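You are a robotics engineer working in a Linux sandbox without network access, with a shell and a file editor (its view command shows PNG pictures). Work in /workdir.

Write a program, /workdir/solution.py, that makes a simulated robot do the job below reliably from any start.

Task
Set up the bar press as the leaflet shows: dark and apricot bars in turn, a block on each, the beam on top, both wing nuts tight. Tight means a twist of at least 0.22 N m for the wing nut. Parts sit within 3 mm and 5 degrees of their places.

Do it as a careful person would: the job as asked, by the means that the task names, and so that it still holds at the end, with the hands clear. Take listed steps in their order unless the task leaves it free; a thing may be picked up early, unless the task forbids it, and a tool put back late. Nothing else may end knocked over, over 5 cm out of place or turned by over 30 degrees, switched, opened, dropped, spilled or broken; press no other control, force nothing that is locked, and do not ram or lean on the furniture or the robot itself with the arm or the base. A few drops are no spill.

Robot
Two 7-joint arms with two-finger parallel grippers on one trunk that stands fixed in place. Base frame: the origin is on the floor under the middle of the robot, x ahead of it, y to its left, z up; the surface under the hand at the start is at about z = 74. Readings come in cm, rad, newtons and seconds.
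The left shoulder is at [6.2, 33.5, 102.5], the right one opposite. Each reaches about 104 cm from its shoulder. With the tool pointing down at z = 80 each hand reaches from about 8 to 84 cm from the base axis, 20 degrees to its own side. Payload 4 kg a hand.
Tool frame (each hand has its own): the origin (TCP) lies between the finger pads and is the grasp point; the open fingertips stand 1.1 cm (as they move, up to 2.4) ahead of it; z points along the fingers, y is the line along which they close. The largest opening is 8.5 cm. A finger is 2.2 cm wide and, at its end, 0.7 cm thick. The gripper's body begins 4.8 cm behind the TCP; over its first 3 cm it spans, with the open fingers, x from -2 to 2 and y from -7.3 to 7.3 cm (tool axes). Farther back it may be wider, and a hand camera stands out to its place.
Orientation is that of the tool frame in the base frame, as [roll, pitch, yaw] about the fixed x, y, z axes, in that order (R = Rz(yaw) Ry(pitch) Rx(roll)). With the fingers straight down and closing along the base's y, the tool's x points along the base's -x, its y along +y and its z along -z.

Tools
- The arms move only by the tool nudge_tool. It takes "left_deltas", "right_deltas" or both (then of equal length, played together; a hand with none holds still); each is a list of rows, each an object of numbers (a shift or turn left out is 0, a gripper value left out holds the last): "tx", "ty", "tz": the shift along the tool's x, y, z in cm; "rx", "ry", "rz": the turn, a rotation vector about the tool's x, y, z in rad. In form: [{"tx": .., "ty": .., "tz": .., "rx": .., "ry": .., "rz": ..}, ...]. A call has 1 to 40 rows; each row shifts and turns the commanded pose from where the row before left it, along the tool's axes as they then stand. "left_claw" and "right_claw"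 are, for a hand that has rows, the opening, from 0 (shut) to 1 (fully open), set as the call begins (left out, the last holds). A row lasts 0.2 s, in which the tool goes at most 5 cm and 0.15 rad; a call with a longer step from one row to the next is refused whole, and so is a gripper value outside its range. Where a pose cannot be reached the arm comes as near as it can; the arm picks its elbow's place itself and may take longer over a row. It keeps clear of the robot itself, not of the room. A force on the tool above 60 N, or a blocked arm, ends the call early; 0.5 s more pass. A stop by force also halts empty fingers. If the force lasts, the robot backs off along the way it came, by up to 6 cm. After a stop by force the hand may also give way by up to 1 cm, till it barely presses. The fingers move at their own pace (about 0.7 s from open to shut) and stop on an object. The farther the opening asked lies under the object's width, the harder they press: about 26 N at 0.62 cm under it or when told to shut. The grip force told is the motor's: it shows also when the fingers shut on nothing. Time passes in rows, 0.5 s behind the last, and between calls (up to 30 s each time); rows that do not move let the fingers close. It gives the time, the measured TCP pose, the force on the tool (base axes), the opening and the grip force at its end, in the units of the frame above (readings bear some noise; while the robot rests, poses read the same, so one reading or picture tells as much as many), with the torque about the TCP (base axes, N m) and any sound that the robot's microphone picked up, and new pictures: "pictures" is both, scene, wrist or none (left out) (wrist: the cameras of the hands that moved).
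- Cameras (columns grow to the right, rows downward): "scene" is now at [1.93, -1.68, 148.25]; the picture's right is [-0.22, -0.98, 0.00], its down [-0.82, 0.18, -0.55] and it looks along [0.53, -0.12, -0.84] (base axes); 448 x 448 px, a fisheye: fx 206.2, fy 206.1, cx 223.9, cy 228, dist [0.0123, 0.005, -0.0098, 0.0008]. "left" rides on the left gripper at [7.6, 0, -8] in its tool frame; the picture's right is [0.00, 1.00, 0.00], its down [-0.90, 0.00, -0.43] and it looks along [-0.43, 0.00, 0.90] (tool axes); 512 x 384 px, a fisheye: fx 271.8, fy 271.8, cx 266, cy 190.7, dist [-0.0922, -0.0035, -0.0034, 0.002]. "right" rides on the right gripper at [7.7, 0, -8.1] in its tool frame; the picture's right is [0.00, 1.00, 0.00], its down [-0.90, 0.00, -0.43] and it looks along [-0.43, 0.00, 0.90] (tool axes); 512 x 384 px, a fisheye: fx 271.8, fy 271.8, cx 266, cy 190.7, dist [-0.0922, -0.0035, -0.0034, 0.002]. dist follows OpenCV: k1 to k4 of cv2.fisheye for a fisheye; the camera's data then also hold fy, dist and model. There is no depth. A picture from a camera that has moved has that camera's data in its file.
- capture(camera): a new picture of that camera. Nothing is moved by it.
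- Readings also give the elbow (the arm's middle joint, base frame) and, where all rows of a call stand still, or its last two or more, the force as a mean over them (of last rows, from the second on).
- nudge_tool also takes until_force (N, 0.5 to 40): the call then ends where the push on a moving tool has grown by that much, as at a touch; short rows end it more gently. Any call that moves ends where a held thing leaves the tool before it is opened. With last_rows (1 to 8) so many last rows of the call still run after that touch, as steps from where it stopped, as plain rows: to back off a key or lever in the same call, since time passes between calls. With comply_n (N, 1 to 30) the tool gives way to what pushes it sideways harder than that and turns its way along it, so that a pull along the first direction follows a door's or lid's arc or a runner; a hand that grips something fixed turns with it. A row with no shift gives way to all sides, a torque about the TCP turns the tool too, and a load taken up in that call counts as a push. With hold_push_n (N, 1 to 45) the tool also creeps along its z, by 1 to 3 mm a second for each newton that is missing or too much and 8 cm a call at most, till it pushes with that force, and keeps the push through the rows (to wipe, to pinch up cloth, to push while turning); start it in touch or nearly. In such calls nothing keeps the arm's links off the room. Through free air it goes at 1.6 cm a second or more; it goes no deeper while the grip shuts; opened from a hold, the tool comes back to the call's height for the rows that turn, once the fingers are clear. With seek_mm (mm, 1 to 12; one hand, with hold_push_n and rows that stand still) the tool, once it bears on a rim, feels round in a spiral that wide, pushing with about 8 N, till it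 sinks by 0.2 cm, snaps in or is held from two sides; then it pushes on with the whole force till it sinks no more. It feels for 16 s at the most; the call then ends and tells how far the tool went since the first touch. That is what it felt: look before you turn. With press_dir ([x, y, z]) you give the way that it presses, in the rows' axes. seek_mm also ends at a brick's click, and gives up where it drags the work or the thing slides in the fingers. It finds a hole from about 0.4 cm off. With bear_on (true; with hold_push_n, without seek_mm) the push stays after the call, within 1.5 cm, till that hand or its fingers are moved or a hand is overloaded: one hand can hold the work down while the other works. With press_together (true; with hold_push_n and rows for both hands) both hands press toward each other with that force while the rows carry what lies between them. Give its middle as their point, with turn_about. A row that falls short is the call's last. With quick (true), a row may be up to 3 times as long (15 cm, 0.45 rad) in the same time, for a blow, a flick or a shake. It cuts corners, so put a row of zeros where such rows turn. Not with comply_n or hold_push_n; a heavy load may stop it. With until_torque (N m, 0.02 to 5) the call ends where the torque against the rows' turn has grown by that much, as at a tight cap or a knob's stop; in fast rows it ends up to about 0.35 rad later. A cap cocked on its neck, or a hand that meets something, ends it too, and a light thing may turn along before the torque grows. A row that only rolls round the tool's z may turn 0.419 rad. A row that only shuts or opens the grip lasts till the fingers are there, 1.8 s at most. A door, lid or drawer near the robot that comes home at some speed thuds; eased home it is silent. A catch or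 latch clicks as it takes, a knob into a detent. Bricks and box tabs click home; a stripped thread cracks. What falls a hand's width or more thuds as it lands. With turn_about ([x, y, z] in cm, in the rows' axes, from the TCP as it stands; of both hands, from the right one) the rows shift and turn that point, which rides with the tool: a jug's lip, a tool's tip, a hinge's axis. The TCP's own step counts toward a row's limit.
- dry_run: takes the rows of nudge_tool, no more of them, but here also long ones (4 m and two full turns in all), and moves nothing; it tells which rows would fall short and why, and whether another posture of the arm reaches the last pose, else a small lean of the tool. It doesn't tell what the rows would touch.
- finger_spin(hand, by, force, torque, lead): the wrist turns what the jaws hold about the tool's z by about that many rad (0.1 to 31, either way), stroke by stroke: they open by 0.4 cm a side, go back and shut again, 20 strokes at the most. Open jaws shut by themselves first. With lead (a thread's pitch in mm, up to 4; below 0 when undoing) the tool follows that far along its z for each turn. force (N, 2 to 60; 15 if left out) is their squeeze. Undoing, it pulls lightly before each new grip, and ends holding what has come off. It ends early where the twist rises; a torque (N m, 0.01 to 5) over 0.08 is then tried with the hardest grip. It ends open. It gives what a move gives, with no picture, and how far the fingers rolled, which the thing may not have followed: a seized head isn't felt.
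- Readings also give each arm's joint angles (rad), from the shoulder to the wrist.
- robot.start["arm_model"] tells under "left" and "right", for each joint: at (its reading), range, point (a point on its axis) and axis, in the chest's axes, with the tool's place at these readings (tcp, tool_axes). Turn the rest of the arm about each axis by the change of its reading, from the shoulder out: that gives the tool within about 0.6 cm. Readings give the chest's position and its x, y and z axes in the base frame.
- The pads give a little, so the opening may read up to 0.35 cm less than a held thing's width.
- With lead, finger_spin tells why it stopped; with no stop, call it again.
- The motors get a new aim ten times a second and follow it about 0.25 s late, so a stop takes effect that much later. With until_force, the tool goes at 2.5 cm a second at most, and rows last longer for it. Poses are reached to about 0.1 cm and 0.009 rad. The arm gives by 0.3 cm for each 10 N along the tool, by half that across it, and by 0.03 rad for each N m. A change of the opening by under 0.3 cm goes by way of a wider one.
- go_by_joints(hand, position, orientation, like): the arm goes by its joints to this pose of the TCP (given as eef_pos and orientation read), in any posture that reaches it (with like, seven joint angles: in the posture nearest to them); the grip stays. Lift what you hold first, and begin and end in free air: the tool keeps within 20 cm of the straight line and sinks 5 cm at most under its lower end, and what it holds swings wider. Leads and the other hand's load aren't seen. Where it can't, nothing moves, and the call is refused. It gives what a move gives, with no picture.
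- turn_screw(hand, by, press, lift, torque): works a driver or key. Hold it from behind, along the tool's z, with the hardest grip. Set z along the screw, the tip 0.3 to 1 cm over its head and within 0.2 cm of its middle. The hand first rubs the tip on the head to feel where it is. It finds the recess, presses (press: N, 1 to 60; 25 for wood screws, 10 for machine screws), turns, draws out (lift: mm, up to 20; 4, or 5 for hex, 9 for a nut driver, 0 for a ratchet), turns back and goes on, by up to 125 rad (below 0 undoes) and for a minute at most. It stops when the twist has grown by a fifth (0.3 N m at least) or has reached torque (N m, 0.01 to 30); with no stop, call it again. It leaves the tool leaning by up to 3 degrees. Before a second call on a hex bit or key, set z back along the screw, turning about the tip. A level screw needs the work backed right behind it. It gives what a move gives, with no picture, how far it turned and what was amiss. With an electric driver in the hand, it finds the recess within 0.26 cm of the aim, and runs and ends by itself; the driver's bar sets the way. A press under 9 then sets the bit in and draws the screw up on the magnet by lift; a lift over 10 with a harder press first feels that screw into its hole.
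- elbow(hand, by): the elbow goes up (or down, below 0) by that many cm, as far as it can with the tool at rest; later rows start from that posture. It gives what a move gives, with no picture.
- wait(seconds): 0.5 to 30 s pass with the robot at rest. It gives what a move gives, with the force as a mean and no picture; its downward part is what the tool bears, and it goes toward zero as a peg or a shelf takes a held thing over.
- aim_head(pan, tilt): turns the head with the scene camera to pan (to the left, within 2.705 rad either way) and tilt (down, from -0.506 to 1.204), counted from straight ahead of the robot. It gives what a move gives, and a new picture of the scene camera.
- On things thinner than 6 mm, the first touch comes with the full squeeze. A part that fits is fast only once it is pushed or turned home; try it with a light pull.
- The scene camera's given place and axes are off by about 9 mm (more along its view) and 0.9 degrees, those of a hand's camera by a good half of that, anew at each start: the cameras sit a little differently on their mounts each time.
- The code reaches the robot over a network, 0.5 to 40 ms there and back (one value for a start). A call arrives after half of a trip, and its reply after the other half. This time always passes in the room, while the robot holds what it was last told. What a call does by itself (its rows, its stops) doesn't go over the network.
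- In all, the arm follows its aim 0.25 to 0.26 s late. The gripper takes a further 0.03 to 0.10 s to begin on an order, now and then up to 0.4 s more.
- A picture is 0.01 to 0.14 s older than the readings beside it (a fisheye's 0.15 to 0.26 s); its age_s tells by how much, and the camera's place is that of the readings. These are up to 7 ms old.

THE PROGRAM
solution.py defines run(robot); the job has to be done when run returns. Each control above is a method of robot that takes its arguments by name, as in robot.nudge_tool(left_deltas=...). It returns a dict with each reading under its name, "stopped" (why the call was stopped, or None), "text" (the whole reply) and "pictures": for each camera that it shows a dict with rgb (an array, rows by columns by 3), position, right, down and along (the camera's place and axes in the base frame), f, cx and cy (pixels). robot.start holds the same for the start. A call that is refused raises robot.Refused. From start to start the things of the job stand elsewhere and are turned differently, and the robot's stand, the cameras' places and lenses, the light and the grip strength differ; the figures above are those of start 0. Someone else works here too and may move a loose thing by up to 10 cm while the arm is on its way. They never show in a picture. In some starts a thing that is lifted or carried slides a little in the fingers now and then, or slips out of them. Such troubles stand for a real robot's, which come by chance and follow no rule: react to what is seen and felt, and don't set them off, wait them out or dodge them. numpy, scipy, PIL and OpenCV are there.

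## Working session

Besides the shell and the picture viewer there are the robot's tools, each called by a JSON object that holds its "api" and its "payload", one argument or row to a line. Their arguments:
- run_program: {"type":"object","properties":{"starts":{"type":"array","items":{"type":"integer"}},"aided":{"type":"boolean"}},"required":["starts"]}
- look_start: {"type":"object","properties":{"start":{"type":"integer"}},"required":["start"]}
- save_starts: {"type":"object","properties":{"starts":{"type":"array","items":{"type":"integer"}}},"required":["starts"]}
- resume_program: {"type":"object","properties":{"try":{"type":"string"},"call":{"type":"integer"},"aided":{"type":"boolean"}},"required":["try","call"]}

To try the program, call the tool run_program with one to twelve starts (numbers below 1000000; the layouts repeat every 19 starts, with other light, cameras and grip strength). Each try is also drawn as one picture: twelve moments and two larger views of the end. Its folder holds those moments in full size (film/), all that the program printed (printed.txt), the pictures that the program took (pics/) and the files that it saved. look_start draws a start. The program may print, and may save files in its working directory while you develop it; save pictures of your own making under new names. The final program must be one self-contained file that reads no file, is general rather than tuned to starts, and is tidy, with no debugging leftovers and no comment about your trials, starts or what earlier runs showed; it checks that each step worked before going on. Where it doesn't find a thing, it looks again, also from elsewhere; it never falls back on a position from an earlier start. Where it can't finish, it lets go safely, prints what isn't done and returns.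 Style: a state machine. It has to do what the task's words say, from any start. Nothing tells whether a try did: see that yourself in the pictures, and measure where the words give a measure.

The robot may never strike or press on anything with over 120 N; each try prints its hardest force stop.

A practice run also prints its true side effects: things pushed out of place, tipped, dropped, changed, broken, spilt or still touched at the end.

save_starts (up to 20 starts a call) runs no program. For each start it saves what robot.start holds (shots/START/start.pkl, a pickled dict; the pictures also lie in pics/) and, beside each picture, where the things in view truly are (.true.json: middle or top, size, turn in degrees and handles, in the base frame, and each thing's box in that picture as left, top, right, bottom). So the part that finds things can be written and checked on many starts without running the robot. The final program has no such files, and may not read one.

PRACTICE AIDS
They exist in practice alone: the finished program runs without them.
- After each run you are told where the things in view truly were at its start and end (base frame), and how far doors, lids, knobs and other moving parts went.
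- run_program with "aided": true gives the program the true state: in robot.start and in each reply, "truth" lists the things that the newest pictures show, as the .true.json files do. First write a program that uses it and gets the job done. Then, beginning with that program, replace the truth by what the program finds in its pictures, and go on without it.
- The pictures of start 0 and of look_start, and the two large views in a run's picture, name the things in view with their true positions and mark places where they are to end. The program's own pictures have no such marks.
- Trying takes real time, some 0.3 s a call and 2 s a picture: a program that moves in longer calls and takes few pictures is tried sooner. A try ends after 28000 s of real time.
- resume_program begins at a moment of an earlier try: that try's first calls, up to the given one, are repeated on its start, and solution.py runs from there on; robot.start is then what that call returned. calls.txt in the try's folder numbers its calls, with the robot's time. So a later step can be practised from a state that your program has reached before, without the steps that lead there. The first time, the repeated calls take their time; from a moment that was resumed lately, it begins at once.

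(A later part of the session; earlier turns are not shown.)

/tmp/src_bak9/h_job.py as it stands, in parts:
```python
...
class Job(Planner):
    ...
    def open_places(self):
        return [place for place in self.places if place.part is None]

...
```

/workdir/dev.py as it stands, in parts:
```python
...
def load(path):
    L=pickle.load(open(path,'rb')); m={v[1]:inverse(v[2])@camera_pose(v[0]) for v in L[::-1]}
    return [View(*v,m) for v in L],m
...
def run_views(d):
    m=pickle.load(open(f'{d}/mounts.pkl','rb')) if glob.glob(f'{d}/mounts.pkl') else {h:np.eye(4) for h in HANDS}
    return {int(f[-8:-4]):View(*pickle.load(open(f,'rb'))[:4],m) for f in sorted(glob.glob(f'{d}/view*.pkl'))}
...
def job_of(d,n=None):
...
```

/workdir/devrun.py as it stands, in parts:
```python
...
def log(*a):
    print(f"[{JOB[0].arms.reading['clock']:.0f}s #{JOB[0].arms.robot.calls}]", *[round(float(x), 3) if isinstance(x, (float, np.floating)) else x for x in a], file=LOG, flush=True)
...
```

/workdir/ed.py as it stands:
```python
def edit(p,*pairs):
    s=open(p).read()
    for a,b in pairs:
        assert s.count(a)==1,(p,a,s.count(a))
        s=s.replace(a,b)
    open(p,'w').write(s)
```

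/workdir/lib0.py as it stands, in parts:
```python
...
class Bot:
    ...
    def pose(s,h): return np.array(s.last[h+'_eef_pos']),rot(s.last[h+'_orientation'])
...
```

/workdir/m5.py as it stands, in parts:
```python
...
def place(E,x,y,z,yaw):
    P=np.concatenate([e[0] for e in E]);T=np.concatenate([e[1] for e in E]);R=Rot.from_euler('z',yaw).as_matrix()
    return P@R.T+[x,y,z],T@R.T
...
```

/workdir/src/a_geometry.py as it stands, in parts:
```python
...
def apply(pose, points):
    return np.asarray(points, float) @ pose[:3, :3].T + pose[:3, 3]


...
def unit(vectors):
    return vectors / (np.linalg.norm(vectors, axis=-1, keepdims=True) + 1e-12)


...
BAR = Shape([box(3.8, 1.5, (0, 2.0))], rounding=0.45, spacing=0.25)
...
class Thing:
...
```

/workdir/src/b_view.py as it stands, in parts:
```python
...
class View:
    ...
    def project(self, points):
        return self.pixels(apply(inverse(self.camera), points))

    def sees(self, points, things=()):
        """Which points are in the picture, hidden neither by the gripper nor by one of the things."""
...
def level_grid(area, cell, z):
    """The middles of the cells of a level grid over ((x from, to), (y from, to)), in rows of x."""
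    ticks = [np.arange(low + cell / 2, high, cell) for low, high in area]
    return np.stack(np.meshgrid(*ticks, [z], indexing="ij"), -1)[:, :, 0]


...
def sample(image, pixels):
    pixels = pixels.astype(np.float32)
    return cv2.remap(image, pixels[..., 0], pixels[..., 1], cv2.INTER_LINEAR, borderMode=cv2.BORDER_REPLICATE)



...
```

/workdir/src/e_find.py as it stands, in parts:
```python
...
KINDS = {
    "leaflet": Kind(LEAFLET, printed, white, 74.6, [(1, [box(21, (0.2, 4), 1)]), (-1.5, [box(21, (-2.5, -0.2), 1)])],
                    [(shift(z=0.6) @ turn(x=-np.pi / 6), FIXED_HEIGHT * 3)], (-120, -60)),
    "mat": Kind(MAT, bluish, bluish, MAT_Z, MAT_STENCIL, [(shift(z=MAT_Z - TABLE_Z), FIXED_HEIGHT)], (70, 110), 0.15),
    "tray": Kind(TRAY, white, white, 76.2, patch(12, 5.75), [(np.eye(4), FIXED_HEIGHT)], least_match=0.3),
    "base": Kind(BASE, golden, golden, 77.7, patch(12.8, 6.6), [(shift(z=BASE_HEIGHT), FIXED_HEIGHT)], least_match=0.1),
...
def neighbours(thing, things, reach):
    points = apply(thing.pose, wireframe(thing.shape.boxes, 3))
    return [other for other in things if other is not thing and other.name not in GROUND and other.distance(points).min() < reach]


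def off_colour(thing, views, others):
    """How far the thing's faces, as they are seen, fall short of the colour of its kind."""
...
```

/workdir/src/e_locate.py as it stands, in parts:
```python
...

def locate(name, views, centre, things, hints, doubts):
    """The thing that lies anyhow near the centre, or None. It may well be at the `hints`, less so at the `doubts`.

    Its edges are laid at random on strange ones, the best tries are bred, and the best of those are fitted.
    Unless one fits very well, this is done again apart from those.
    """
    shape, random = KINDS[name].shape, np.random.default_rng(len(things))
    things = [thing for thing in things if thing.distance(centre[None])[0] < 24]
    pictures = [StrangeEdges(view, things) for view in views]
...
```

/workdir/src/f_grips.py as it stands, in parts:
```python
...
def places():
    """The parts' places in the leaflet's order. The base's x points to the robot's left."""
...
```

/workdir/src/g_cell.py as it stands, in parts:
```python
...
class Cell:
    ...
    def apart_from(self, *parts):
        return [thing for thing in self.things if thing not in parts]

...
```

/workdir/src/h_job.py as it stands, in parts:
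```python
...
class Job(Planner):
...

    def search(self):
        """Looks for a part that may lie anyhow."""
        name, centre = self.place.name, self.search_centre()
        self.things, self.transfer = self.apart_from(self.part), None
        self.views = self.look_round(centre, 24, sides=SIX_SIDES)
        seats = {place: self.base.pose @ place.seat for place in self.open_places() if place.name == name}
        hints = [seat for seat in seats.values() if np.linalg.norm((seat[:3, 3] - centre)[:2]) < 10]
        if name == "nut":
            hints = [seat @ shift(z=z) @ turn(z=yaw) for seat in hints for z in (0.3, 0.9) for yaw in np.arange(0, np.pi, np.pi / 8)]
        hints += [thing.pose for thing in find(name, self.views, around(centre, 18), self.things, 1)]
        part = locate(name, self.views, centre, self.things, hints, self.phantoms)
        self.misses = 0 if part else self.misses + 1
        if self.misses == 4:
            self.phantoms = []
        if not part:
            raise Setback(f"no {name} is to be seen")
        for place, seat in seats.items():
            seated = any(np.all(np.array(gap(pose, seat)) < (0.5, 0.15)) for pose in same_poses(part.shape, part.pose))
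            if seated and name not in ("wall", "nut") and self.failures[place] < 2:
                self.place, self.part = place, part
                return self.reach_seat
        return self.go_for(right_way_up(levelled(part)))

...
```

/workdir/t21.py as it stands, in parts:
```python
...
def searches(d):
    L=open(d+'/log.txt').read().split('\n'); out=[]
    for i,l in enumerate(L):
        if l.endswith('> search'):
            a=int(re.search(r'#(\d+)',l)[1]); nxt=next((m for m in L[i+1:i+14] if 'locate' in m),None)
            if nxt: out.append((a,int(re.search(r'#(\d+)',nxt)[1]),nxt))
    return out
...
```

View /workdir/v/a.png

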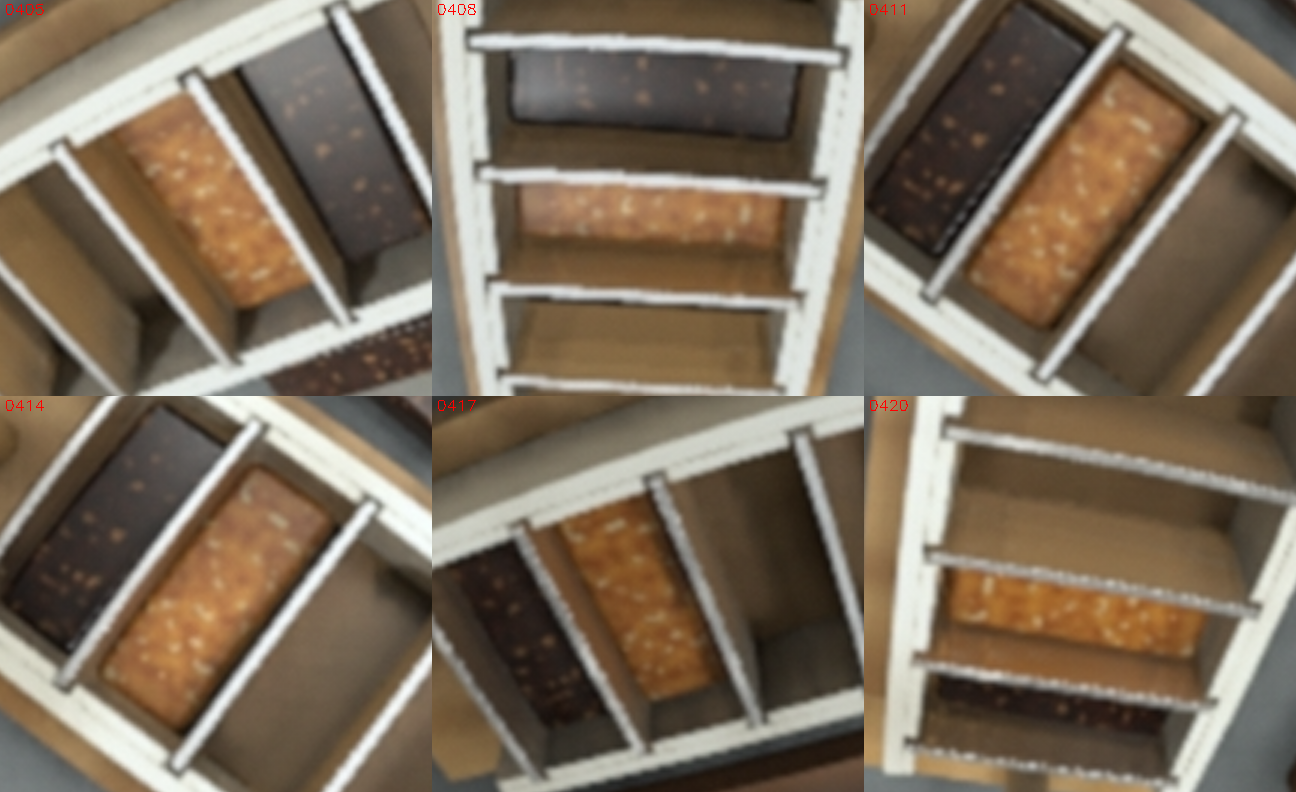

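```bash
cd /workdir; cat src/e_find.py; sed -n 1,158p src/b_view.py | grep -n "def \|^class \|^[A-Z_]* =" ; cat t29.py; cat t25.py
```

```text
# ---------------------------------------------------------------- finding things

@dataclass
class Kind:
    """How to find one kind of thing: it shows as `stencil` in `colour` on the plan at height `level`.

    `rests` are the poses it may have, from that spot of the plan; `spread` tells how far it may be off them.
    """
    shape: Shape
    colour: object
    outline: object
    level: float
    stencil: list
    rests: list
    yaws: tuple = (0, 180)
    least_match: float = 0.45


def patch(length, width, margin=1.0):
    """The stencil of a rectangle with these half sizes that stands out from what is around it."""
    sides = [box(length, (s * (width + 0.3), s * (width + 0.3 + margin)), 1) for s in (-1, 1)]
    ends = [box((s * (length + 0.3), s * (length + 0.3 + margin)), width, 1) for s in (-1, 1)]
    return [(1, [box(length, width, 1)]), (-0.6, sides), (-0.4, ends)]


def on_level(shape, attitude):
    """The pose of the shape in that attitude, over the origin and just touching its level."""
    pose = attitude @ shift(*-shape.middle)
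    return shift(z=-lowest(shape, pose)) @ pose


def resting(shape, spread, *rolls):
    """Poses of the shape rolled by these degrees, each with the spread."""
    return [(on_level(shape, turn(x=np.radians(roll))), spread) for roll in rolls]


MAT_STENCIL = [(2 * side, [box(42, (s * 18, s * (18 - 2 * side)), 1) for s in (-1, 1)]) for side in (1, -1)]
MAT_STENCIL += [(2 * side, [box((s * 42, s * (42 - 3 * side)), 18, 1) for s in (-1, 1)]) for side in (1, -1)]
BAR_RESTS = resting(BAR, FIXED_HEIGHT, 0, 90) + resting(BAR, PROPPED, 0, 35, -35)
BLOCK_RESTS = resting(BLOCK, FIXED_HEIGHT, 0, 90, -90, 111.8, -111.8, 180) + resting(BLOCK, PROPPED, 0, 30, -30)
NUT_ON_SIDE = [on_level(NUT, turn(x=np.pi / 2) @ turn(z=wing_up)) for wing_up in (-0.32, 0.32)]
NUT_ON_SIDE += [shift(z=0.15) @ on_level(NUT, turn(x=2.15))]
NUT_RESTS = [(turn(z=yaw) @ pose, FIXED_HEIGHT) for yaw in np.arange(0, 2 * np.pi, np.pi / 8)
             for pose in NUT_ON_SIDE + [on_level(NUT, np.eye(4))] * int(yaw < np.pi)]
GROUND = ("table", "mat", "tray")
KINDS = {
    "leaflet": Kind(LEAFLET, printed, white, 74.6, [(1, [box(21, (0.2, 4), 1)]), (-1.5, [box(21, (-2.5, -0.2), 1)])],
                    [(shift(z=0.6) @ turn(x=-np.pi / 6), FIXED_HEIGHT * 3)], (-120, -60)),
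    "mat": Kind(MAT, bluish, bluish, MAT_Z, MAT_STENCIL, [(shift(z=MAT_Z - TABLE_Z), FIXED_HEIGHT)], (70, 110), 0.15),
    "tray": Kind(TRAY, white, white, 76.2, patch(12, 5.75), [(np.eye(4), FIXED_HEIGHT)], least_match=0.3),
    "base": Kind(BASE, golden, golden, 77.7, patch(12.8, 6.6), [(shift(z=BASE_HEIGHT), FIXED_HEIGHT)], least_match=0.1),
    "wall": Kind(WALL, white, None, 80.3, patch(8.8, 0.5), [(shift(z=0.5), FIXED_HEIGHT)]),
    "plate": Kind(PLATE, steel, None, 79.4, patch(4.35, 0.15, 1.2), [(shift(z=0.4), FIXED_HEIGHT)], least_match=0.33),
    "beam": Kind(BEAM, brown, brown, 76.6, patch(12.6, 1.4), resting(BEAM, FIXED_HEIGHT, 0) + resting(BEAM, PROPPED, 0)),
    "apricot bar": Kind(BAR, apricot, golden, 76.6, patch(3.8, 1.3), BAR_RESTS),
    "block": Kind(BLOCK, golden, golden, 76.8, patch(3.9, 1.5), BLOCK_RESTS),
    "dark bar": Kind(BAR, brown, dark, 76.6, patch(3.8, 1.3), BAR_RESTS),
    "nut": Kind(NUT, busy, None, 76.0, [(1, [box(0.8, 0.8, 1)])], NUT_RESTS, (0, 1), 0.2),
}
COATS = {"apricot bar": apricot, "block": wooden, "dark bar": brown, "beam": brown}


def on_ground(point, things):
    """The spot of the table, mat or tray under a point."""
    for name, level in (("tray", MAT_Z + 0.4), ("mat", MAT_Z)):
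        if any(t.distance(np.array([[*point[:2], level - 0.1]]))[0] < 0 for t in things if t.name == name):
            return np.array([*point[:2], level])
    return np.array([*point[:2], TABLE_Z])


def best_views(views, thing, others, count=5):
    """The nearest views that show a good part of the thing."""
    points = apply(thing.pose, thing.shape.corners)
    showing = [view for view in views
               if view.sees(points).mean() > 0.3 + 0.4 * (thing.shape.high[0] < 5) and view.sees(points, others).mean() > 0.3]
    return sorted(showing, key=lambda view: np.linalg.norm(view.camera[:3, 3] - thing.middle))[:count]


def neighbours(thing, things, reach):
    points = apply(thing.pose, wireframe(thing.shape.boxes, 3))
    return [other for other in things if other is not thing and other.name not in GROUND and other.distance(points).min() < reach]


def off_colour(thing, views, others):
    """How far the thing's faces, as they are seen, fall short of the colour of its kind."""
    if thing.name not in COATS:
        return 0.0
    core = apply(thing.pose, wireframe(thing.shape.boxes + [[0.5], [-0.5]], 1.0))
    shades = [sample(view.likeness(COATS[thing.name]), view.project(core)[None])[0, view.sees(core, others)] for view in views]
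    return 2 * max(0, 0.45 - sum(shade.sum() for shade in shades) / max(1, sum(map(len, shades))))


def is_propped(thing, things):
    """Whether there is a step under the thing on which it could lean."""
    points = apply(thing.pose, thing.shape.wire)
    points[:, 2] = points[:, 2].min() + 0.6
    return any(other.distance(points).min() < 0 for other in things if other is not thing)


def misfit(thing, things):
    """By how many cm a thing cuts into others, or hangs in the air."""
    holder = BASE if thing.shape in (BEAM, NUT) else RACKS.get(thing.shape)
    rooms = {other: clearance(thing.shape, thing.pose, [other]) for other in things}
    cuts = sum(max(0, -0.2 - room) for other, room in rooms.items() if other.shape is not holder)
    return max(cuts, min(rooms.values(), default=3) - 0.4)


def refine(thing, views, things, spread):
    """Fits a thing that is roughly placed; gives the share of its edges that match."""
    kind, others = KINDS[thing.name], neighbours(thing, things, 12)
    views = best_views(views, thing, others)
    if len(views) < 2:
        return 0.0
    if kind.outline:
        fit(thing, views, (14, 9, 6, 4), spread, others, kind.outline)
    else:
        fit(thing, views, (7, 5) if thing.shape is NUT else (4,), spread, others)
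    match = fit(thing, views, (3, 2, 2), spread, others) - off_colour(thing, views, others)
    if spread is PROPPED:
        match -= 0.05 + 0.25 * (not is_propped(thing, things)) + misfit(thing, things)
    return match


def turn_slots_right(wall, views, others):
    """The outline of a wall does not tell which side the slots are on; their shade does."""
    profile = [(-0.3, 0), (-0.5, 1.1), (-0.5, 2.2), (-0.5, 3.3), (-0.3, 4.4)]
    slots = np.array([(k * SLOT_PITCH, y, z) for k in range(-2, 3) for y, z in profile])

    def shade(view, pose):
        spots = np.array([apply(pose, slots + (x, 0, 0)) for x in (-0.7, 0, 0.7)])
        before, within, after = np.log(sample(view.rgb, view.project(spots))[..., 1] + 6)
        seen = view.sees(spots[::2], [replace(wall, pose=pose), *others]).all(0)
        return (np.minimum(before, after) - within - 0.03)[seen].sum()

    log("  slots", [round(float(sum(shade(view, pose) for view in views)), 1) for pose in (wall.pose, wall.pose @ HALF_TURN)])
    wall.pose = max(wall.pose, wall.pose @ HALF_TURN, key=lambda pose: sum(shade(view, pose) for view in views))


def find(name, views, area, things, count):
    """Up to `count` things of a kind in the area, apart from the known things; the clearest first."""
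    if count < 1:
        return []
    kind = KINDS[name]
    plan = Plan(views, area, kind.level, [t for t in things if t.name in ("leaflet", "shoulder bar")])
    yaws = np.radians(np.arange(*kind.yaws, max(1.5, 30 / kind.shape.high[0])))
    picture = plan.paint(kind.colour)
    if name == "mat":  # paint over what lies on it
        picture = cv2.morphologyEx(np.maximum(picture, np.median(picture)), cv2.MORPH_CLOSE, np.ones((65, 65)))
    answer, yaw = plan.respond(picture, kind.stencil, yaws)
    found, taken = [], things
    for _ in range(count + 8):
        for thing in taken:
            near = answer > 0.1
            if thing.name == name or not {thing.name, name} & set(GROUND) and thing.shape is not RACKS.get(kind.shape):
                answer[near] *= thing.distance(plan.points[near], plumb=True) > 1.2
        peak = np.unravel_index(answer.argmax(), answer.shape)
        strength, spot = answer[peak], shift(*on_ground(plan.points[peak], things)) @ turn(z=yaw[peak])
        if strength < 0.15 or sum(score > 2 * strength + kind.least_match + 0.2 for score, _ in found) >= count:
            break
        answer[np.linalg.norm(plan.points - plan.points[peak], axis=-1) < 3] = 0
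        taken = [Thing(name, kind.shape, spot @ rest) for rest, _ in kind.rests]
        matches = [refine(guess, views, things, spread) for guess, (_, spread) in zip(taken, kind.rests)]
        taken = [taken[np.argmax(matches)]] if max(matches) > kind.least_match else []
        found += [(max(matches) + 2 * strength, thing) for thing in taken]
    return [thing for _, thing in sorted(found, key=lambda pair: -pair[0])[:count]]


def find_rack(part, views, things):
    """The rack in which the part stands, in a list that is empty if there is none."""
    shape, spot = RACKS[part.shape], shift(*part.pose[:2, 3], MAT_Z) @ turn(z=heading(part.pose))
    guesses = [Thing("rack", shape, spot @ shift(y=-slit)) for slit in shape.slits]
    others = [thing for thing in neighbours(part, things, 20) if thing.shape is not shape] + [part]
    matches = [fit(guess, best_views(views, part, others), (4, 2, 2), FIXED_HEIGHT * 0.2, others) for guess in guesses]
    log("rack", part.name, np.array(matches))
    return [guesses[np.argmax(matches)]] if max(matches) > 0.35 else []
3:def camera_pose(picture):
9:class View:
12:    def __init__(self, picture, hand, tool, opening, mounts):
22:    def camera(self):
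25:    def pixels(self, local):
32:    def project(self, points):
35:    def sees(self, points, things=()):
47:    def likeness(self, colour):
61:def level_grid(area, cell, z):
67:def around(point, radius):
71:def sample(image, pixels):
77:def ramp(values, low, high):
81:def golden(light, warm, ruddy):
86:def apricot(light, warm, ruddy):
90:def wooden(light, warm, ruddy):
94:def brown(light, warm, ruddy):
98:def dark(light, warm, ruddy):
102:def white(light, warm, ruddy):
106:def printed(light, warm, ruddy):
110:def bluish(light, warm, ruddy):
114:def busy(light, warm, ruddy):
119:def steel(light, warm, ruddy):
123:class Plan:
128:    def __init__(self, views, area, z, things=()):
140:    def paint(self, colour):
143:    def respond(self, picture, stencil, yaws):
# replay searches, compare with the truth stored beside the views
import sys; args=sys.argv[1:]; sys.argv=sys.argv[:1]; __name__='x'
exec(open('/workdir/t21.py').read())
import io,contextlib
TN={'wall':'side wall','plate':'cross plate','block':'press block','beam':'press beam','nut':'wing nut'}
for d in args:
    V=run_views(d)
    for a,b,line in searches(d):
        try: job=job_of(d,a)
        except Exception as e: continue
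        name=job.place.name; ks=[k for k in V if a<k<=b]; views=[V[k] for k in ks]
        if len(views)<3: continue
        old=(eval(line[line.index('[(',20):]) if '[(' in line[20:] else [(0,0,[0,0,0])])[0]
        centre=np.median([apply(v.tool,(7.6-0.26*24,0,0.966*24-8)) for v in views],0); centre[2]=78
        T={tuple(t['centre']):t for k in ks for t in (lambda T:T if isinstance(T,list) else (T or {}).get('things',[]))(pickle.load(open(f'{d}/view{k:04d}.pkl','rb'))[4]) if t['name']==TN.get(name,name)}
        known=[t.middle for t in job.apart_from(job.part) if t.name==name]
        real=[np.array(c) for c in T if min([np.linalg.norm(c-m) for m in known]+[9])>0.8 and np.linalg.norm((c-centre)[:2])<13]
        got=[]; job.look_round=lambda *a,**k:views; job.search_centre=lambda:centre; job.go_for=got.append; t0=time.time(); out=io.StringIO()
        with contextlib.redirect_stdout(out):
            try:
                if job.search()==job.reach_seat: got.append(job.part)
            except Setback as e: pass
        def verdict(m): return ('none' if not real else 'MISS') if m is None else 'ok' if min([np.linalg.norm(m-r) for r in real]+[9])<0.9 else 'WRONG'
        l=out.getvalue(); new=eval(l[l.index('[(',l.index('locate')):].split('\n')[0])[0] if '[(' in l else None
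        print(d[5:],a,name,verdict(np.array(old[-1]) if old[1]>0.8 else None),'->',verdict(got[0].middle if got else None),f'{time.time()-t0:.0f}s',old[1],new,[r.tolist() for r in real],flush=True)
exec(open('dev.py').read())
import sys,os,re
exec(open('/workdir/t21.py').read().split("import sys,re")[1].split("if __name__")[0])
def case(arg):
    d,n=arg.split(':'); d='runs/'+d.replace('_','_start')
    a,b,line=next(s for s in searches(d) if s[0]>=int(n)); job=job_of(d,a); job.things=job.apart_from(job.part); name=job.place.name
    cache=f'/tmp/loc_{d[5:]}_{a}.pkl'
    if not os.path.exists(cache):
        V=run_views(d); views=[V[k] for k in V if a<k<=b]; c=np.array(eval(line[line.index('[(',20):])[0][-1])
        pickle.dump(locate(name,views,c,job.things,[],[]).pose,open(cache,'wb'))
    job.part=right_way_up(levelled(Thing(name,KINDS[name].shape,pickle.load(open(cache,'rb'))))); job.things.append(job.part); job.transfer=None; job.loads={}
    return job
if __name__=='__main__':
  for arg in sys.argv[1:]:
    job=case(arg); p=job.part; print('==',arg,p.middle,p.pose[2,:3])
    H=job.holds(p,ALL_GRIPS[p.shape]); print('holds',len(H),'with room',[(h[0],g.width,g.pose[:3,3].round(1).tolist(),round(c,1)) for h,g,c in H if job.has_room(p,g)][:4])
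    with job.leaving_out(p): S=sorted(job.clearing_steps(p),key=lambda o:o[0])
    print('steps',[(round(c,1),s[:2].round(1).tolist()) for c,s in S[:8]])
    t=time.time()
    try: job.make_plan(); print('   ',job.transfer.path and (job.transfer.goal-p.pose)[:3,3],round(time.time()-t),'s')
    except Setback as e: print(e)
```

```bash
cd /workdir; cat src/b_view.py src/c_fit.py
```

```text
# ---------------------------------------------------------------- pictures

def camera_pose(picture):
    pose = shift(*picture["position"])
    pose[:3, :3] = Rotation.from_matrix(np.array([picture["right"], picture["down"], picture["along"]]).T).as_matrix()
    return pose


class View:
    """A picture from a hand camera. `mounts` holds, by hand, the camera's pose in the tool frame."""

    def __init__(self, picture, hand, tool, opening, mounts):
        self.hand, self.tool, self.opening, self.mounts = hand, tool, opening, mounts
        self.rgb = np.asarray(picture["rgb"]).astype(np.float32)
        self.focal = np.array([picture["f"], picture.get("fy", picture["f"])])
        self.centre = np.array([picture["cx"], picture["cy"]])
        self.lens = np.r_[np.array(picture["dist"])[::-1], 1.0]
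        self.gripper = np.concatenate([finger_boxes(opening), palm_boxes(FULL_OPENING)]) + [[-0.15], [0.15]]
        self.tones, self.likenesses = None, {}

    @property
    def camera(self):
        return self.tool @ self.mounts[self.hand]

    def pixels(self, local):
        """Fisheye projection of points in the camera's own frame."""
        radius = np.hypot(local[..., 0], local[..., 1]) + 1e-12
        angle = np.arctan2(radius, local[..., 2])
        bent = angle * np.polyval(self.lens, np.minimum(angle, 1.5) ** 2)
        return self.centre + self.focal * local[..., :2] * (bent / radius)[..., None]

    def project(self, points):
        return self.pixels(apply(inverse(self.camera), points))

    def sees(self, points, things=()):
        """Which points are in the picture, hidden neither by the gripper nor by one of the things."""
        eye = self.camera[:3, 3]
        pixels = self.project(points)
        seen = ((pixels > 5) & (pixels < np.array(self.rgb.shape[1::-1]) - 6)).all(-1)
        seen &= np.linalg.norm(pixels - self.centre, axis=-1) < 0.9 * self.focal[0]
        rays = points - eye
        reach = 1 - 0.1 / np.linalg.norm(rays, axis=-1)
        for pose, boxes in [(self.tool, self.gripper)] + [(t.pose, t.shape.boxes) for t in things]:
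            seen &= ~ray_hits(boxes, apply(inverse(pose), eye), rays @ pose[:3, :3], reach)
        return seen

    def likeness(self, colour):
        """How well each pixel agrees with a colour, from 0 to 1."""
        if self.tones is None:
            logs = np.log(self.rgb + 6)
            ground = level_grid(around(self.camera[:3, 3], 30), 1.0, MAT_Z)
            ground = ground[self.sees(ground) & (ground[..., 0] > WORK_AREA[0][0] + 10)]
            grey = sample(logs, self.project(ground)[None])[0]
            red, green, blue = np.moveaxis(logs - np.median(grey, axis=0), -1, 0)
            self.tones = dict(light=green, warm=red - blue, ruddy=red - 2 * green + blue)
        if colour not in self.likenesses:
            self.likenesses[colour] = colour(**self.tones).astype(np.float32)
        return self.likenesses[colour]


def level_grid(area, cell, z):
    """The middles of the cells of a level grid over ((x from, to), (y from, to)), in rows of x."""
    ticks = [np.arange(low + cell / 2, high, cell) for low, high in area]
    return np.stack(np.meshgrid(*ticks, [z], indexing="ij"), -1)[:, :, 0]


def around(point, radius):
    return np.round(point[:2])[:, None] + (-radius, radius)


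def sample(image, pixels):
    pixels = pixels.astype(np.float32)
    return cv2.remap(image, pixels[..., 0], pixels[..., 1], cv2.INTER_LINEAR, borderMode=cv2.BORDER_REPLICATE)



def ramp(values, low, high):
    return ((values - low) / (high - low)).clip(0, 1)


def golden(light, warm, ruddy):
    """Pale wood, and apricot too."""
    return ramp(warm + 0.3 * np.minimum(light, 0) - ruddy, 0.1, 0.45)


def apricot(light, warm, ruddy):
    return ramp(warm + 0.5 * light - ruddy, 0.5, 0.9)


def wooden(light, warm, ruddy):
    return golden(light, warm, ruddy) - apricot(light, warm, ruddy)


def brown(light, warm, ruddy):
    return ramp(warm + 2 * ruddy - 0.3 * light, 0.1, 0.55) * ramp(ruddy - 0.1 * warm, -0.03, 0.04) * ramp(light, -2, -1.5)


def dark(light, warm, ruddy):
    return np.maximum(brown(light, warm, ruddy), ramp(-light, 0.35, 0.9))


def white(light, warm, ruddy):
    return ramp(light - np.maximum(warm - 0.1, 0), 0.0, 0.55)


def printed(light, warm, ruddy):
    return np.maximum(ramp(light, 0.1, 0.35), golden(light, warm, ruddy))


def bluish(light, warm, ruddy):
    return ramp(-warm, -0.12, 0.18)


def busy(light, warm, ruddy):
    """Small glints and shades, as on a shiny nut."""
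    return 2 * np.sqrt(np.maximum(cv2.cornerMinEigenVal(np.float32(light.clip(-1.2, 1)), 9, 3), 0))


def steel(light, warm, ruddy):
    return ramp(light - np.maximum(warm - 0.1, 0), -0.5, 0.8) - brown(light, warm, ruddy)


class Plan:
    """The views laid over one another on a level plane; what lies at that level shows sharply."""

    CELL = 0.25

    def __init__(self, views, area, z, things=()):
        self.points = level_grid(area, self.CELL, z)
        coarse = level_grid(area, 1.0, z)
        self.layers = []
        for view in views:
            rays = view.camera[:3, 3] - coarse
            weight = cv2.erode(view.sees(coarse, things) * rays[..., 2] ** 4 / (rays ** 2).sum(-1) ** 3, None)
            if weight.any():
                self.layers.append([view] + [cv2.resize(a.astype(np.float32), self.points.shape[1::-1])
                                             for a in (view.project(coarse), weight)])
        self.weight = sum((weight for _, _, weight in self.layers), np.full(self.points.shape[:2], 1e-9))

    def paint(self, colour):
        return sum(sample(view.likeness(colour), pixels) * weight for view, pixels, weight in self.layers) / self.weight

    def respond(self, picture, stencil, yaws):
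        """The best answer of the picture to a stencil at each place, and the yaw that gives it.

        A stencil is a list of (weight, boxes): it adds up the weighted means over those areas.
        """
        radius = np.ceil(max(np.linalg.norm(np.array(boxes), axis=-1).max() for _, boxes in stencil))
        cells = level_grid(around(np.zeros(2), radius + self.CELL / 2), self.CELL, 0)
        best, best_yaw = np.full(picture.shape, -np.inf), np.zeros(picture.shape)
        for yaw in yaws:
            turned = apply(turn(z=-yaw), cells.reshape(-1, 3))
            covers = [(weight, ramp(-box_distance(np.array(boxes), turned), -0.12, 0.12)) for weight, boxes in stencil]
            kernel = sum(weight * cover / cover.sum() for weight, cover in covers).reshape(cells.shape[:2])
            answer = cv2.filter2D(picture.astype(np.float32), -1, kernel.astype(np.float32))
            best_yaw[answer > best] = yaw
            best = np.maximum(best, answer)
        return best * cv2.erode(np.float32(self.weight > 1e-6), np.ones((13, 13))), best_yaw
# ---------------------------------------------------------------- fitting shapes to pictures

ALL_FREE = np.array([1, 1, 1, 0.2, 0.2, 0.2])
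PROPPED = ALL_FREE.copy()
FIXED_HEIGHT = np.array([1, 1, 0, 0, 0, 0.2])
IN_FINGERS = np.array([1, 0, 1, 0, 0.2, 0])
MOUNT_SPREAD = np.array([0.6, 0.6, 0.6, 0.015, 0.015, 0.015])


def visible_edges(view, thing, others, outline_only):
    """The edge samples of a thing that the view shows well, with the way outward across each."""
    shape = thing.shape
    eye = apply(inverse(thing.pose), view.camera[:3, 3])
    rays = shape.points - eye
    across = unit(np.cross(rays, shape.tangents))
    widths = np.einsum("nfk,nk->nf", shape.faces, across)
    across *= np.where(widths.sum(1) > 0, -1, 1)[:, None]
    outline = widths.prod(1) >= 0
    inward = unit(shape.faces).sum(1)
    points = shape.points + shape.rounding * (inward + np.where(outline[:, None], across, -unit(inward)))
    if outline_only:
        keep = outline & ~ray_hits(shape.boxes, eye, rays + 0.2 * across)
    else:
        facing = np.einsum("nfk,nk->nf", shape.faces[:, ::-1], rays) > 0
        pixels_wide = np.abs(widths) * view.focal[0] / np.linalg.norm(rays, axis=1)[:, None]
        keep = ~(facing & (pixels_wide > 0.6) & (pixels_wide < 2.0)).any(1)
    keep &= view.sees(apply(thing.pose, shape.points), [thing, *others])
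    return points[keep], across[keep]


def find_edges(view, thing, reach, others=(), colour=None):
    """Looks across each visible edge, `reach` pixels to both sides, for the step in the picture.

    With `colour`, only the outline is sought, where that colour ends.
    Gives the edge points, the pixels found, the directions searched, and which were found.
    """
    points, across = visible_edges(view, thing, others, colour is not None)
    if not len(points):
        return points, np.zeros((0, 2)), np.zeros((0, 2)), np.zeros(0, bool)
    pixels = view.project(apply(thing.pose, points))
    normals = unit(view.project(apply(thing.pose, points + 0.01 * across)) - pixels)
    offsets = np.arange(-reach - 1, reach + 1.01, 0.5)
    line = pixels[:, None] + offsets[:, None] * normals[:, None]
    sideways = normals[:, None, ::-1] * (1, -1)
    image = view.rgb if colour is None else view.likeness(colour)
    profile = sum(sample(image, line + k * sideways) for k in range(-2, 3)) / 5
    slope = profile[:, :-2] - profile[:, 2:]
    slope = np.linalg.norm(slope, axis=2) / 8 if colour is None else slope / 0.1
    inner = slope[:, 1:-1]
    peaks = inner * ((inner >= slope[:, :-2]) & (inner > slope[:, 2:]) & (inner > 1))
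    best = (peaks * np.exp(-(offsets[2:-2] / reach) ** 2)).argmax(1)
    before, at, after = (slope[np.arange(len(best)), best + k] for k in range(3))
    offset = offsets[best + 2] + (0.25 * (before - after) / np.minimum(before - 2 * at + after, -1e-6)).clip(-0.5, 0.5)
    return points, pixels + offset[:, None] * normals, normals, peaks.max(1) > 0


def fit(thing, views, reaches, spread=ALL_FREE, others=(), colour=None, calibrate=(), axes=None):
    """Moves the thing's pose until its edges lie on those in the views.

    `spread` tells how far each of the six freedoms may be off, in the thing's own axes. The cameras of the
    hands in `calibrate` are corrected along with it. Gives the share of the edges that then match.
    """
    origin = shift(*thing.middle) @ turn(z=heading(thing.pose)) if axes is None else axes
    within = inverse(origin) @ thing.pose
    spread = np.concatenate([spread] + [MOUNT_SPREAD] * len(calibrate))
    mounts = views[0].mounts
    first_mounts = dict(mounts)

    def errors(values, clues):
        steps = (values * spread).reshape(-1, 6)
        thing.pose = origin @ small_step(steps[0]) @ within
        for hand, step in zip(calibrate, steps[1:]):
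            mounts[hand] = first_mounts[hand] @ small_step(step)
        return np.concatenate([((view.project(apply(thing.pose, points[found])) - pixels[found]) * normals[found]).sum(1)
                               for view, (points, pixels, normals, found) in zip(views, clues)])

    values, free = np.zeros(len(spread)), np.flatnonzero(spread)
    for reach in reaches:
        clues = [find_edges(view, thing, reach, others, colour) for view in views]
        error = errors(values, clues)
        jacobian = np.array([errors(values + 1e-3 * np.eye(len(values))[k], clues) - error for k in free]).T / 1e-3
        step = np.zeros(len(free))
        for scale in (reach / 2, reach / 4, reach / 4, reach / 5):
            weighted = jacobian.T / (1 + ((error + jacobian @ step) / scale) ** 2)
            step = -np.linalg.solve(weighted @ jacobian + np.eye(len(free)), weighted @ error + values[free])
        values[free] += step
        error = errors(values, clues)
    return (np.abs(error) < 0.8).sum() / max(20, sum(len(clue[0]) for clue in clues))
```

```bash
cd /workdir; cat t21.py | head -30; cat > t31.py <<'E'
import sys; args=sys.argv[1:]; sys.argv=sys.argv[:1]; __name__='x'
exec(open('/workdir/t21.py').read())
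def agreement(bar, views, others, s1=1.0, s2=4):
    face = apply(bar.pose, level_grid(((-3.6, 3.6), (-1.3, 1.3)), 0.07, BAR.high[2]))
    def grain(view):
        shade = np.log(sample(view.rgb, view.project(face))[..., 1] + 6)
        return cv2.GaussianBlur(shade, (0, 0), s1) - cv2.GaussianBlur(shade, (0, 0), s1, sigmaY=s2)
    pairs = itertools.combinations([(grain(view), cv2.erode(np.uint8(view.sees(face, others)), np.ones((9, 3))) > 0) for view in views], 2)
    c=[np.corrcoef(a[s & t], b[s & t])[0, 1] for (a, s), (b, t) in pairs if (s & t).mean() > 0.3]
    return np.mean(c) if c else np.nan, len(c)
for d in args:
    V=run_views(d)
    for a,b,line in searches(d):
        try: job=job_of(d,a)
        except Exception as e: continue
        if job.places.index(job.place)<7 or job.places.index(job.place)>14: continue
        ks=[k for k in V if a<k<=b]; views=[V[k] for k in ks]
        if len(views)<3: continue
        T={tuple(t['centre']):t for k in ks for t in (lambda T:T if isinstance(T,list) else (T or {}).get('things',[]))(pickle.load(open(f'{d}/view{k:04d}.pkl','rb'))[4]) if 'bar' in t['name'] or 'block' in t['name']}
        out=[]
        for pl in job.places[7:11]:
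            bar=Thing(pl.name,BAR,job.base.pose@pl.seat); oth=[t for t in neighbours(bar,job.apart_from(job.part,pl.part),10)]
            ag,n=agreement(bar,views,oth)
            near=[(t['name'][:7],round(t['centre'][2],1)) for c,t in T.items() if np.linalg.norm((c-bar.middle)[:2])<2]
            if n: out.append(f"{ag:.2f}/{n} a{off_colour(replace(bar,name='apricot bar'),views,oth):.2f} d{off_colour(replace(bar,name='dark bar'),views,oth):.2f} {near}")
        if out: print(d[5:],a,' | '.join(out),flush=True)
E
ls -d runs/0[34]* | while read d; do if grep -q "locate.*\(bar\|block\)" $d/log.txt 2>/dev/null && ls $d/view*.pkl >/dev/null 2>&1; then echo -n "$d "; fi; done > /tmp/dirs; cat /tmp/dirs; echo; timeout 500 python t31.py $(cat /tmp/dirs) | cut -c1-250 | head -70
```

```text
exec(open('/workdir/dev.py').read())
import sys,re
def searches(d):
    L=open(d+'/log.txt').read().split('\n'); out=[]
    for i,l in enumerate(L):
        if l.endswith('> search'):
            a=int(re.search(r'#(\d+)',l)[1]); nxt=next((m for m in L[i+1:i+14] if 'locate' in m),None)
            if nxt: out.append((a,int(re.search(r'#(\d+)',nxt)[1]),nxt))
    return out
class Done(Exception): pass
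if __name__=='__main__':
  names=sys.argv[1].split(',')
  for d in sys.argv[2:]:
    d='runs/'+d; V=run_views(d)
    for a,b,line in searches(d):
        if not any('locate '+n in line for n in names): continue
        job=job_of(d,a); views=[V[k] for k in V if a<k<=b]
        old=eval(line[line.index('[(',20):])[0]
        t=views[0].tool; cs=[apply(v.tool,(7.6-0.26*24,0,0.966*24-8)) for v in views]; centre=np.median(cs,0)
        job.look_round=lambda *a,**k:views; job.go_for=lambda p:None
        if job.part is None or np.linalg.norm((job.part.middle-centre)[:2])>6:
            job.things=job.apart_from(job.part); job.part=Thing('x',NUT,shift(*centre))
        print(d[5:],a,'old',old,end=' '); t0=time.time()
        try: job.search()
        except Setback as e: print('   ',e)
runs/031_start19 runs/031_start28 runs/031_start29 runs/031_start31 runs/031_start32 runs/034_start20 runs/034_start50 runs/040_start63 runs/040_start65 runs/041_start72 runs/041_start74 
031_start28 462 0.38/1 a0.90 d0.04 [('dark ba', 78.8)] | 0.73/1 a0.38 d0.42 [('apricot', 78.8)]
031_start28 547 0.67/1 a0.90 d0.29 [('dark ba', 78.8)] | 0.84/1 a0.55 d0.37 [('apricot', 78.8)] | 0.40/1 a0.86 d0.89 []
031_start28 601 0.88/1 a0.90 d0.19 [('dark ba', 78.8)] | 0.90/1 a0.54 d0.47 [('apricot', 78.8)] | 0.30/1 a0.90 d0.87 []
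031_start28 686 0.27/13 a0.90 d0.00 [('dark ba', 78.8)] | 0.70/15 a0.34 d0.56 [('apricot', 78.8)] | 0.29/9 a0.90 d0.03 [('dark ba', 78.8)] | -0.01/3 a0.88 d0.89 []
031_start28 714 0.25/15 a0.90 d0.01 [('dark ba', 78.8)] | 0.55/15 a0.43 d0.71 [('apricot', 78.8)] | 0.25/15 a0.88 d0.14 [('dark ba', 78.8)] | 0.01/15 a0.88 d0.63 []
031_start28 780 0.43/6 a0.90 d0.00 [('dark ba', 78.8)] | 0.47/10 a0.18 d0.81 [('apricot', 78.8)] | 0.42/15 a0.90 d0.01 [('dark ba', 78.8)] | 0.15/14 a0.89 d0.75 []
031_start28 810 0.22/15 a0.90 d0.15 [('dark ba', 78.8)] | 0.47/15 a0.29 d0.76 [('apricot', 78.8)] | 0.32/15 a0.90 d0.00 [('dark ba', 78.8)] | 0.13/14 a0.88 d0.88 []
031_start28 831 0.22/15 a0.90 d0.00 [('dark ba', 78.8)] | 0.42/14 a0.27 d0.68 [('apricot', 78.8)] | 0.39/15 a0.90 d0.00 [('dark ba', 78.8)] | 0.11/10 a0.87 d0.84 []
031_start28 895 0.74/3 a0.90 d0.00 [('dark ba', 78.8)] | 0.51/1 a0.00 d0.89 [('apricot', 78.8)] | 0.59/3 a0.90 d0.00 [('dark ba', 78.8)] | 0.25/5 a0.90 d0.89 []
031_start28 1044 0.70/1 a0.90 d0.00 [('dark ba', 78.8)] | 0.77/1 a0.00 d0.86 [('apricot', 78.8)]
031_start28 1148 0.86/2 a0.43 d0.59 [('apricot', 78.8)]
031_start32 292 0.44/15 a0.90 d0.00 [('dark ba', 78.8)] | -0.03/15 a0.88 d0.88 [] | 0.01/15 a0.90 d0.84 [] | 0.00/10 a0.89 d0.85 []
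031_start32 339 0.54/10 a0.90 d0.00 [('dark ba', 78.8)] | -0.03/15 a0.90 d0.85 [] | -0.06/15 a0.89 d0.86 [] | 0.06/15 a0.90 d0.86 []
031_start32 405 0.54/15 a0.90 d0.00 [('dark ba', 78.8)] | 0.82/15 a0.08 d0.77 [('apricot', 78.8)] | 0.39/15 a0.90 d0.00 [('dark ba', 78.8)] | -0.01/15 a0.89 d0.88 []
031_start32 518 -0.01/15 a0.04 d0.90 [('dark ba', 78.8), ('press b', 82.1)] | 0.62/15 a0.27 d0.53 [('apricot', 78.8)] | 0.57/15 a0.90 d0.00 [('dark ba', 78.8)] | 0.69/10 a0.38 d0.43 [('apricot', 78.8)]
034_start50 298 0.33/5 a0.90 d0.84 [] | 0.28/3 a0.90 d0.85 [] | 0.20/6 a0.90 d0.87 [] | 0.33/3 a0.90 d0.87 []
040_start63 394 0.25/3 a0.90 d0.87 [] | 0.25/10 a0.90 d0.86 [] | 0.15/15 a0.90 d0.79 [] | 0.15/13 a0.90 d0.80 []
040_start63 459 0.32/15 a0.89 d0.00 [('dark ba', 78.8)] | -0.02/15 a0.00 d0.68 [('apricot', 80.9)] | 0.02/15 a0.84 d0.75 [] | 0.04/15 a0.90 d0.83 []
040_start65 261 0.12/15 a0.90 d0.00 [('dark ba', 78.8)] | 0.10/15 a0.87 d0.75 [] | 0.17/15 a0.89 d0.69 [] | 0.03/10 a0.85 d0.73 []
040_start65 310 0.13/15 a0.90 d0.00 [('dark ba', 78.8)] | 0.03/15 a0.89 d0.78 [] | 0.08/15 a0.88 d0.60 [] | 0.02/15 a0.90 d0.74 []
040_start65 377 -0.26/1 a0.86 d0.85 [] | -0.01/14 a0.83 d0.88 []
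041_start72 291 0.39/15 a0.90 d0.00 [('dark ba', 78.8)] | 0.08/15 a0.88 d0.89 [] | 0.11/15 a0.90 d0.86 [] | 0.18/10 a0.88 d0.79 []
041_start72 324 0.44/15 a0.90 d0.00 [('dark ba', 78.8)] | -0.00/15 a0.90 d0.88 [] | 0.05/15 a0.90 d0.84 [] | 0.09/10 a0.89 d0.82 []
041_start72 401 0.52/15 a0.90 d0.00 [('dark ba', 78.8)] | 0.83/15 a0.06 d0.79 [('apricot', 78.8)] | 0.04/15 a0.89 d0.87 [] | 0.07/15 a0.90 d0.86 []
041_start72 443 0.33/13 a0.90 d0.01 [('dark ba', 78.8)] | 0.57/12 a0.02 d0.67 [('apricot', 78.8)] | -0.07/3 a0.82 d0.89 [] | -0.23/1 a0.81 d0.88 []
041_start72 523 0.49/15 a0.90 d0.00 [('dark ba', 78.8)] | 0.00/15 a0.00 d0.86 [('apricot', 78.8), ('apricot', 80.8)] | 0.02/15 a0.89 d0.85 [] | 0.08/15 a0.90 d0.83 []
041_start72 564 0.56/15 a0.90 d0.00 [('dark ba', 78.8)] | 0.00/15 a0.00 d0.88 [('apricot', 78.8), ('apricot', 80.8)] | -0.01/15 a0.89 d0.83 [] | 0.06/15 a0.90 d0.82 []
041_start72 587 0.37/13 a0.90 d0.00 [('dark ba', 78.8)] | 0.02/7 a0.00 d0.89 [('apricot', 78.8), ('apricot', 80.8)] | -0.03/3 a0.81 d0.85 [] | -0.12/1 a0.87 d0.85 []
041_start72 683 0.55/15 a0.90 d0.00 [('dark ba', 78.8)] | 0.00/15 a0.00 d0.89 [('apricot', 78.8), ('apricot', 80.8)] | 0.01/15 a0.88 d0.85 [] | 0.07/15 a0.90 d0.82 []
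041_start72 726 0.57/15 a0.90 d0.00 [('dark ba', 78.8)] | 0.03/15 a0.00 d0.87 [('apricot', 78.8), ('apricot', 80.8)] | -0.01/15 a0.89 d0.87 [] | 0.03/15 a0.90 d0.84 []
041_start72 748 0.34/13 a0.90 d0.00 [('dark ba', 78.8)] | 0.05/8 a0.00 d0.85 [('apricot', 78.8), ('apricot', 80.8)] | 0.02/3 a0.81 d0.87 [] | -0.14/1 a0.87 d0.83 []
041_start74 475 0.16/15 a0.64 d0.00 [('dark ba', 78.8)] | 0.87/15 a0.39 d0.47 [('apricot', 78.8)] | 0.03/15 a0.89 d0.58 [] | -0.03/10 a0.89 d0.80 []
041_start74 560 -0.01/14 a0.49 d0.79 [('press b', 82.4), ('apricot', 78.8)] | -0.05/15 a0.87 d0.66 [] | -0.02/15 a0.89 d0.80 []
```

```bash
cd /workdir; python - <<'E'
from ed import edit
edit('src/e_locate.py',('''def locate(name, views''','''def bar_at(pose, views, things):
    """The bar that lies at the pose, or None. In the mould its edges hardly show, but the views agree on its speckles."""
    bars = [Thing(name, BAR, pose) for name in ("apricot bar", "dark bar")]
    others = neighbours(bars[0], things, 10)
    top = apply(pose, level_grid(((-3.6, 3.6), (-1.3, 1.3)), 0.07, BAR.high[2]))

    def speckles(view):
        shade = np.log(sample(view.rgb, view.project(top))[..., 1] + 6)
        seen = cv2.erode(np.uint8(view.sees(top, others)), np.ones((9, 3))) > 0
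        return cv2.GaussianBlur(shade, (0, 0), 1) - cv2.GaussianBlur(shade, (0, 0), 1, sigmaY=4), seen

    agreements = []
    for (first, in_first), (second, in_second) in itertools.combinations(map(speckles, views), 2):
        both = in_first & in_second
        if both.mean() > 0.3:
            agreements.append(unit(first[both]) @ unit(second[both]))
    if len(agreements) < 6 or np.mean(agreements) < 0.3:
        return None
    return next((bar for bar in bars if off_colour(bar, views, others) < 0.55), None)


def locate(name, views'''))
edit('src/h_job.py',('''        part = locate(name, self.views, centre, self.things, hints, self.phantoms)
''','''        part = self.bar_in_mould(name) or locate(name, self.views, centre, self.things, hints, self.phantoms)
'''),('''    def search(self):
''','''    def bar_in_mould(self, name):
        """A bar of that name that has fallen flat into a free cell, or None."""
        cells = [place for place in self.open_places() if KINDS[place.name].shape is KINDS[name].shape is BAR]
        bars = (bar_at(self.base.pose @ cell.seat, self.views, self.things) for cell in cells)
        return next((bar for bar in bars if bar and bar.name == name), None)

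    def search(self):
'''))
E
grep -n "def unit" -A4 src/a_geometry.py
sed -e 's/if n: out.append.*/b=bar_at(bar.pose,views,job.apart_from(job.part,pl.part))\n            if b or (near and n>5): out.append(f"{b and b.name[:4]} {ag:.2f}\/{n} {near}")/' t31.py > t32.py; timeout 500 python t32.py $(cat /tmp/dirs) | cut -c1-200 | sed "s/'//g"; python t29.py runs/041_start72 | cut -c1-200 | head -5
```

```text
81:def unit(vectors):
82-    return vectors / (np.linalg.norm(vectors, axis=-1, keepdims=True) + 1e-12)
83-
84-
85-def wrap(angle):
031_start28 686 None 0.27/13 [(dark ba, 78.8)] | apri 0.70/15 [(apricot, 78.8)] | None 0.29/9 [(dark ba, 78.8)]
031_start28 714 None 0.25/15 [(dark ba, 78.8)] | apri 0.55/15 [(apricot, 78.8)] | None 0.25/15 [(dark ba, 78.8)]
031_start28 780 dark 0.43/6 [(dark ba, 78.8)] | apri 0.47/10 [(apricot, 78.8)] | dark 0.42/15 [(dark ba, 78.8)]
031_start28 810 None 0.22/15 [(dark ba, 78.8)] | apri 0.47/15 [(apricot, 78.8)] | dark 0.32/15 [(dark ba, 78.8)]
031_start28 831 None 0.22/15 [(dark ba, 78.8)] | apri 0.42/14 [(apricot, 78.8)] | dark 0.39/15 [(dark ba, 78.8)]
031_start32 292 dark 0.44/15 [(dark ba, 78.8)]
031_start32 339 dark 0.54/10 [(dark ba, 78.8)]
031_start32 405 dark 0.54/15 [(dark ba, 78.8)] | apri 0.82/15 [(apricot, 78.8)] | dark 0.39/15 [(dark ba, 78.8)]
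031_start32 518 None -0.01/15 [(dark ba, 78.8), (press b, 82.1)] | apri 0.62/15 [(apricot, 78.8)] | dark 0.57/15 [(dark ba, 78.8)] | apri 0.69/10 [(apricot, 78.8)]
040_start63 459 dark 0.32/15 [(dark ba, 78.8)] | None -0.02/15 [(apricot, 80.9)]
040_start65 261 None 0.12/15 [(dark ba, 78.8)]
040_start65 310 None 0.13/15 [(dark ba, 78.8)]
041_start72 291 dark 0.39/15 [(dark ba, 78.8)]
041_start72 324 dark 0.44/15 [(dark ba, 78.8)]
041_start72 401 dark 0.52/15 [(dark ba, 78.8)] | apri 0.83/15 [(apricot, 78.8)]
041_start72 443 dark 0.33/13 [(dark ba, 78.8)] | apri 0.57/12 [(apricot, 78.8)]
041_start72 523 dark 0.49/15 [(dark ba, 78.8)] | None 0.00/15 [(apricot, 78.8), (apricot, 80.8)]
041_start72 564 dark 0.56/15 [(dark ba, 78.8)] | None 0.00/15 [(apricot, 78.8), (apricot, 80.8)]
041_start72 587 dark 0.37/13 [(dark ba, 78.8)] | None 0.02/7 [(apricot, 78.8), (apricot, 80.8)]
041_start72 683 dark 0.55/15 [(dark ba, 78.8)] | None 0.00/15 [(apricot, 78.8), (apricot, 80.8)]
041_start72 726 dark 0.57/15 [(dark ba, 78.8)] | None 0.03/15 [(apricot, 78.8), (apricot, 80.8)]
041_start72 748 dark 0.34/13 [(dark ba, 78.8)] | None 0.05/8 [(apricot, 78.8), (apricot, 80.8)]
041_start74 475 None 0.16/15 [(dark ba, 78.8)] | apri 0.87/15 [(apricot, 78.8)]
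041_start74 560 None -0.01/14 [(press b, 82.4), (apricot, 78.8)]
041_start72 291 dark bar ok -> ok 0s 1.08 None [[46.7, 1.4, 78.8]]
041_start72 324 dark bar ok -> ok 0s 1.24 None [[46.7, 1.4, 78.8]]
041_start72 401 apricot bar MISS -> ok 0s -0.43 None [[46.8, -2.1, 78.8]]
041_start72 443 apricot bar WRONG -> ok 0s 0.87 None [[46.8, -2.1, 78.8]]
041_start72 523 apricot bar MISS -> MISS 21s 0.58 (23, 0.68, 0.5, 0.63, 0.0, [46.9, -2.4, 81.0]) [[46.8, -2.1, 78.8], [46.8, -2.2, 80.8]]
```

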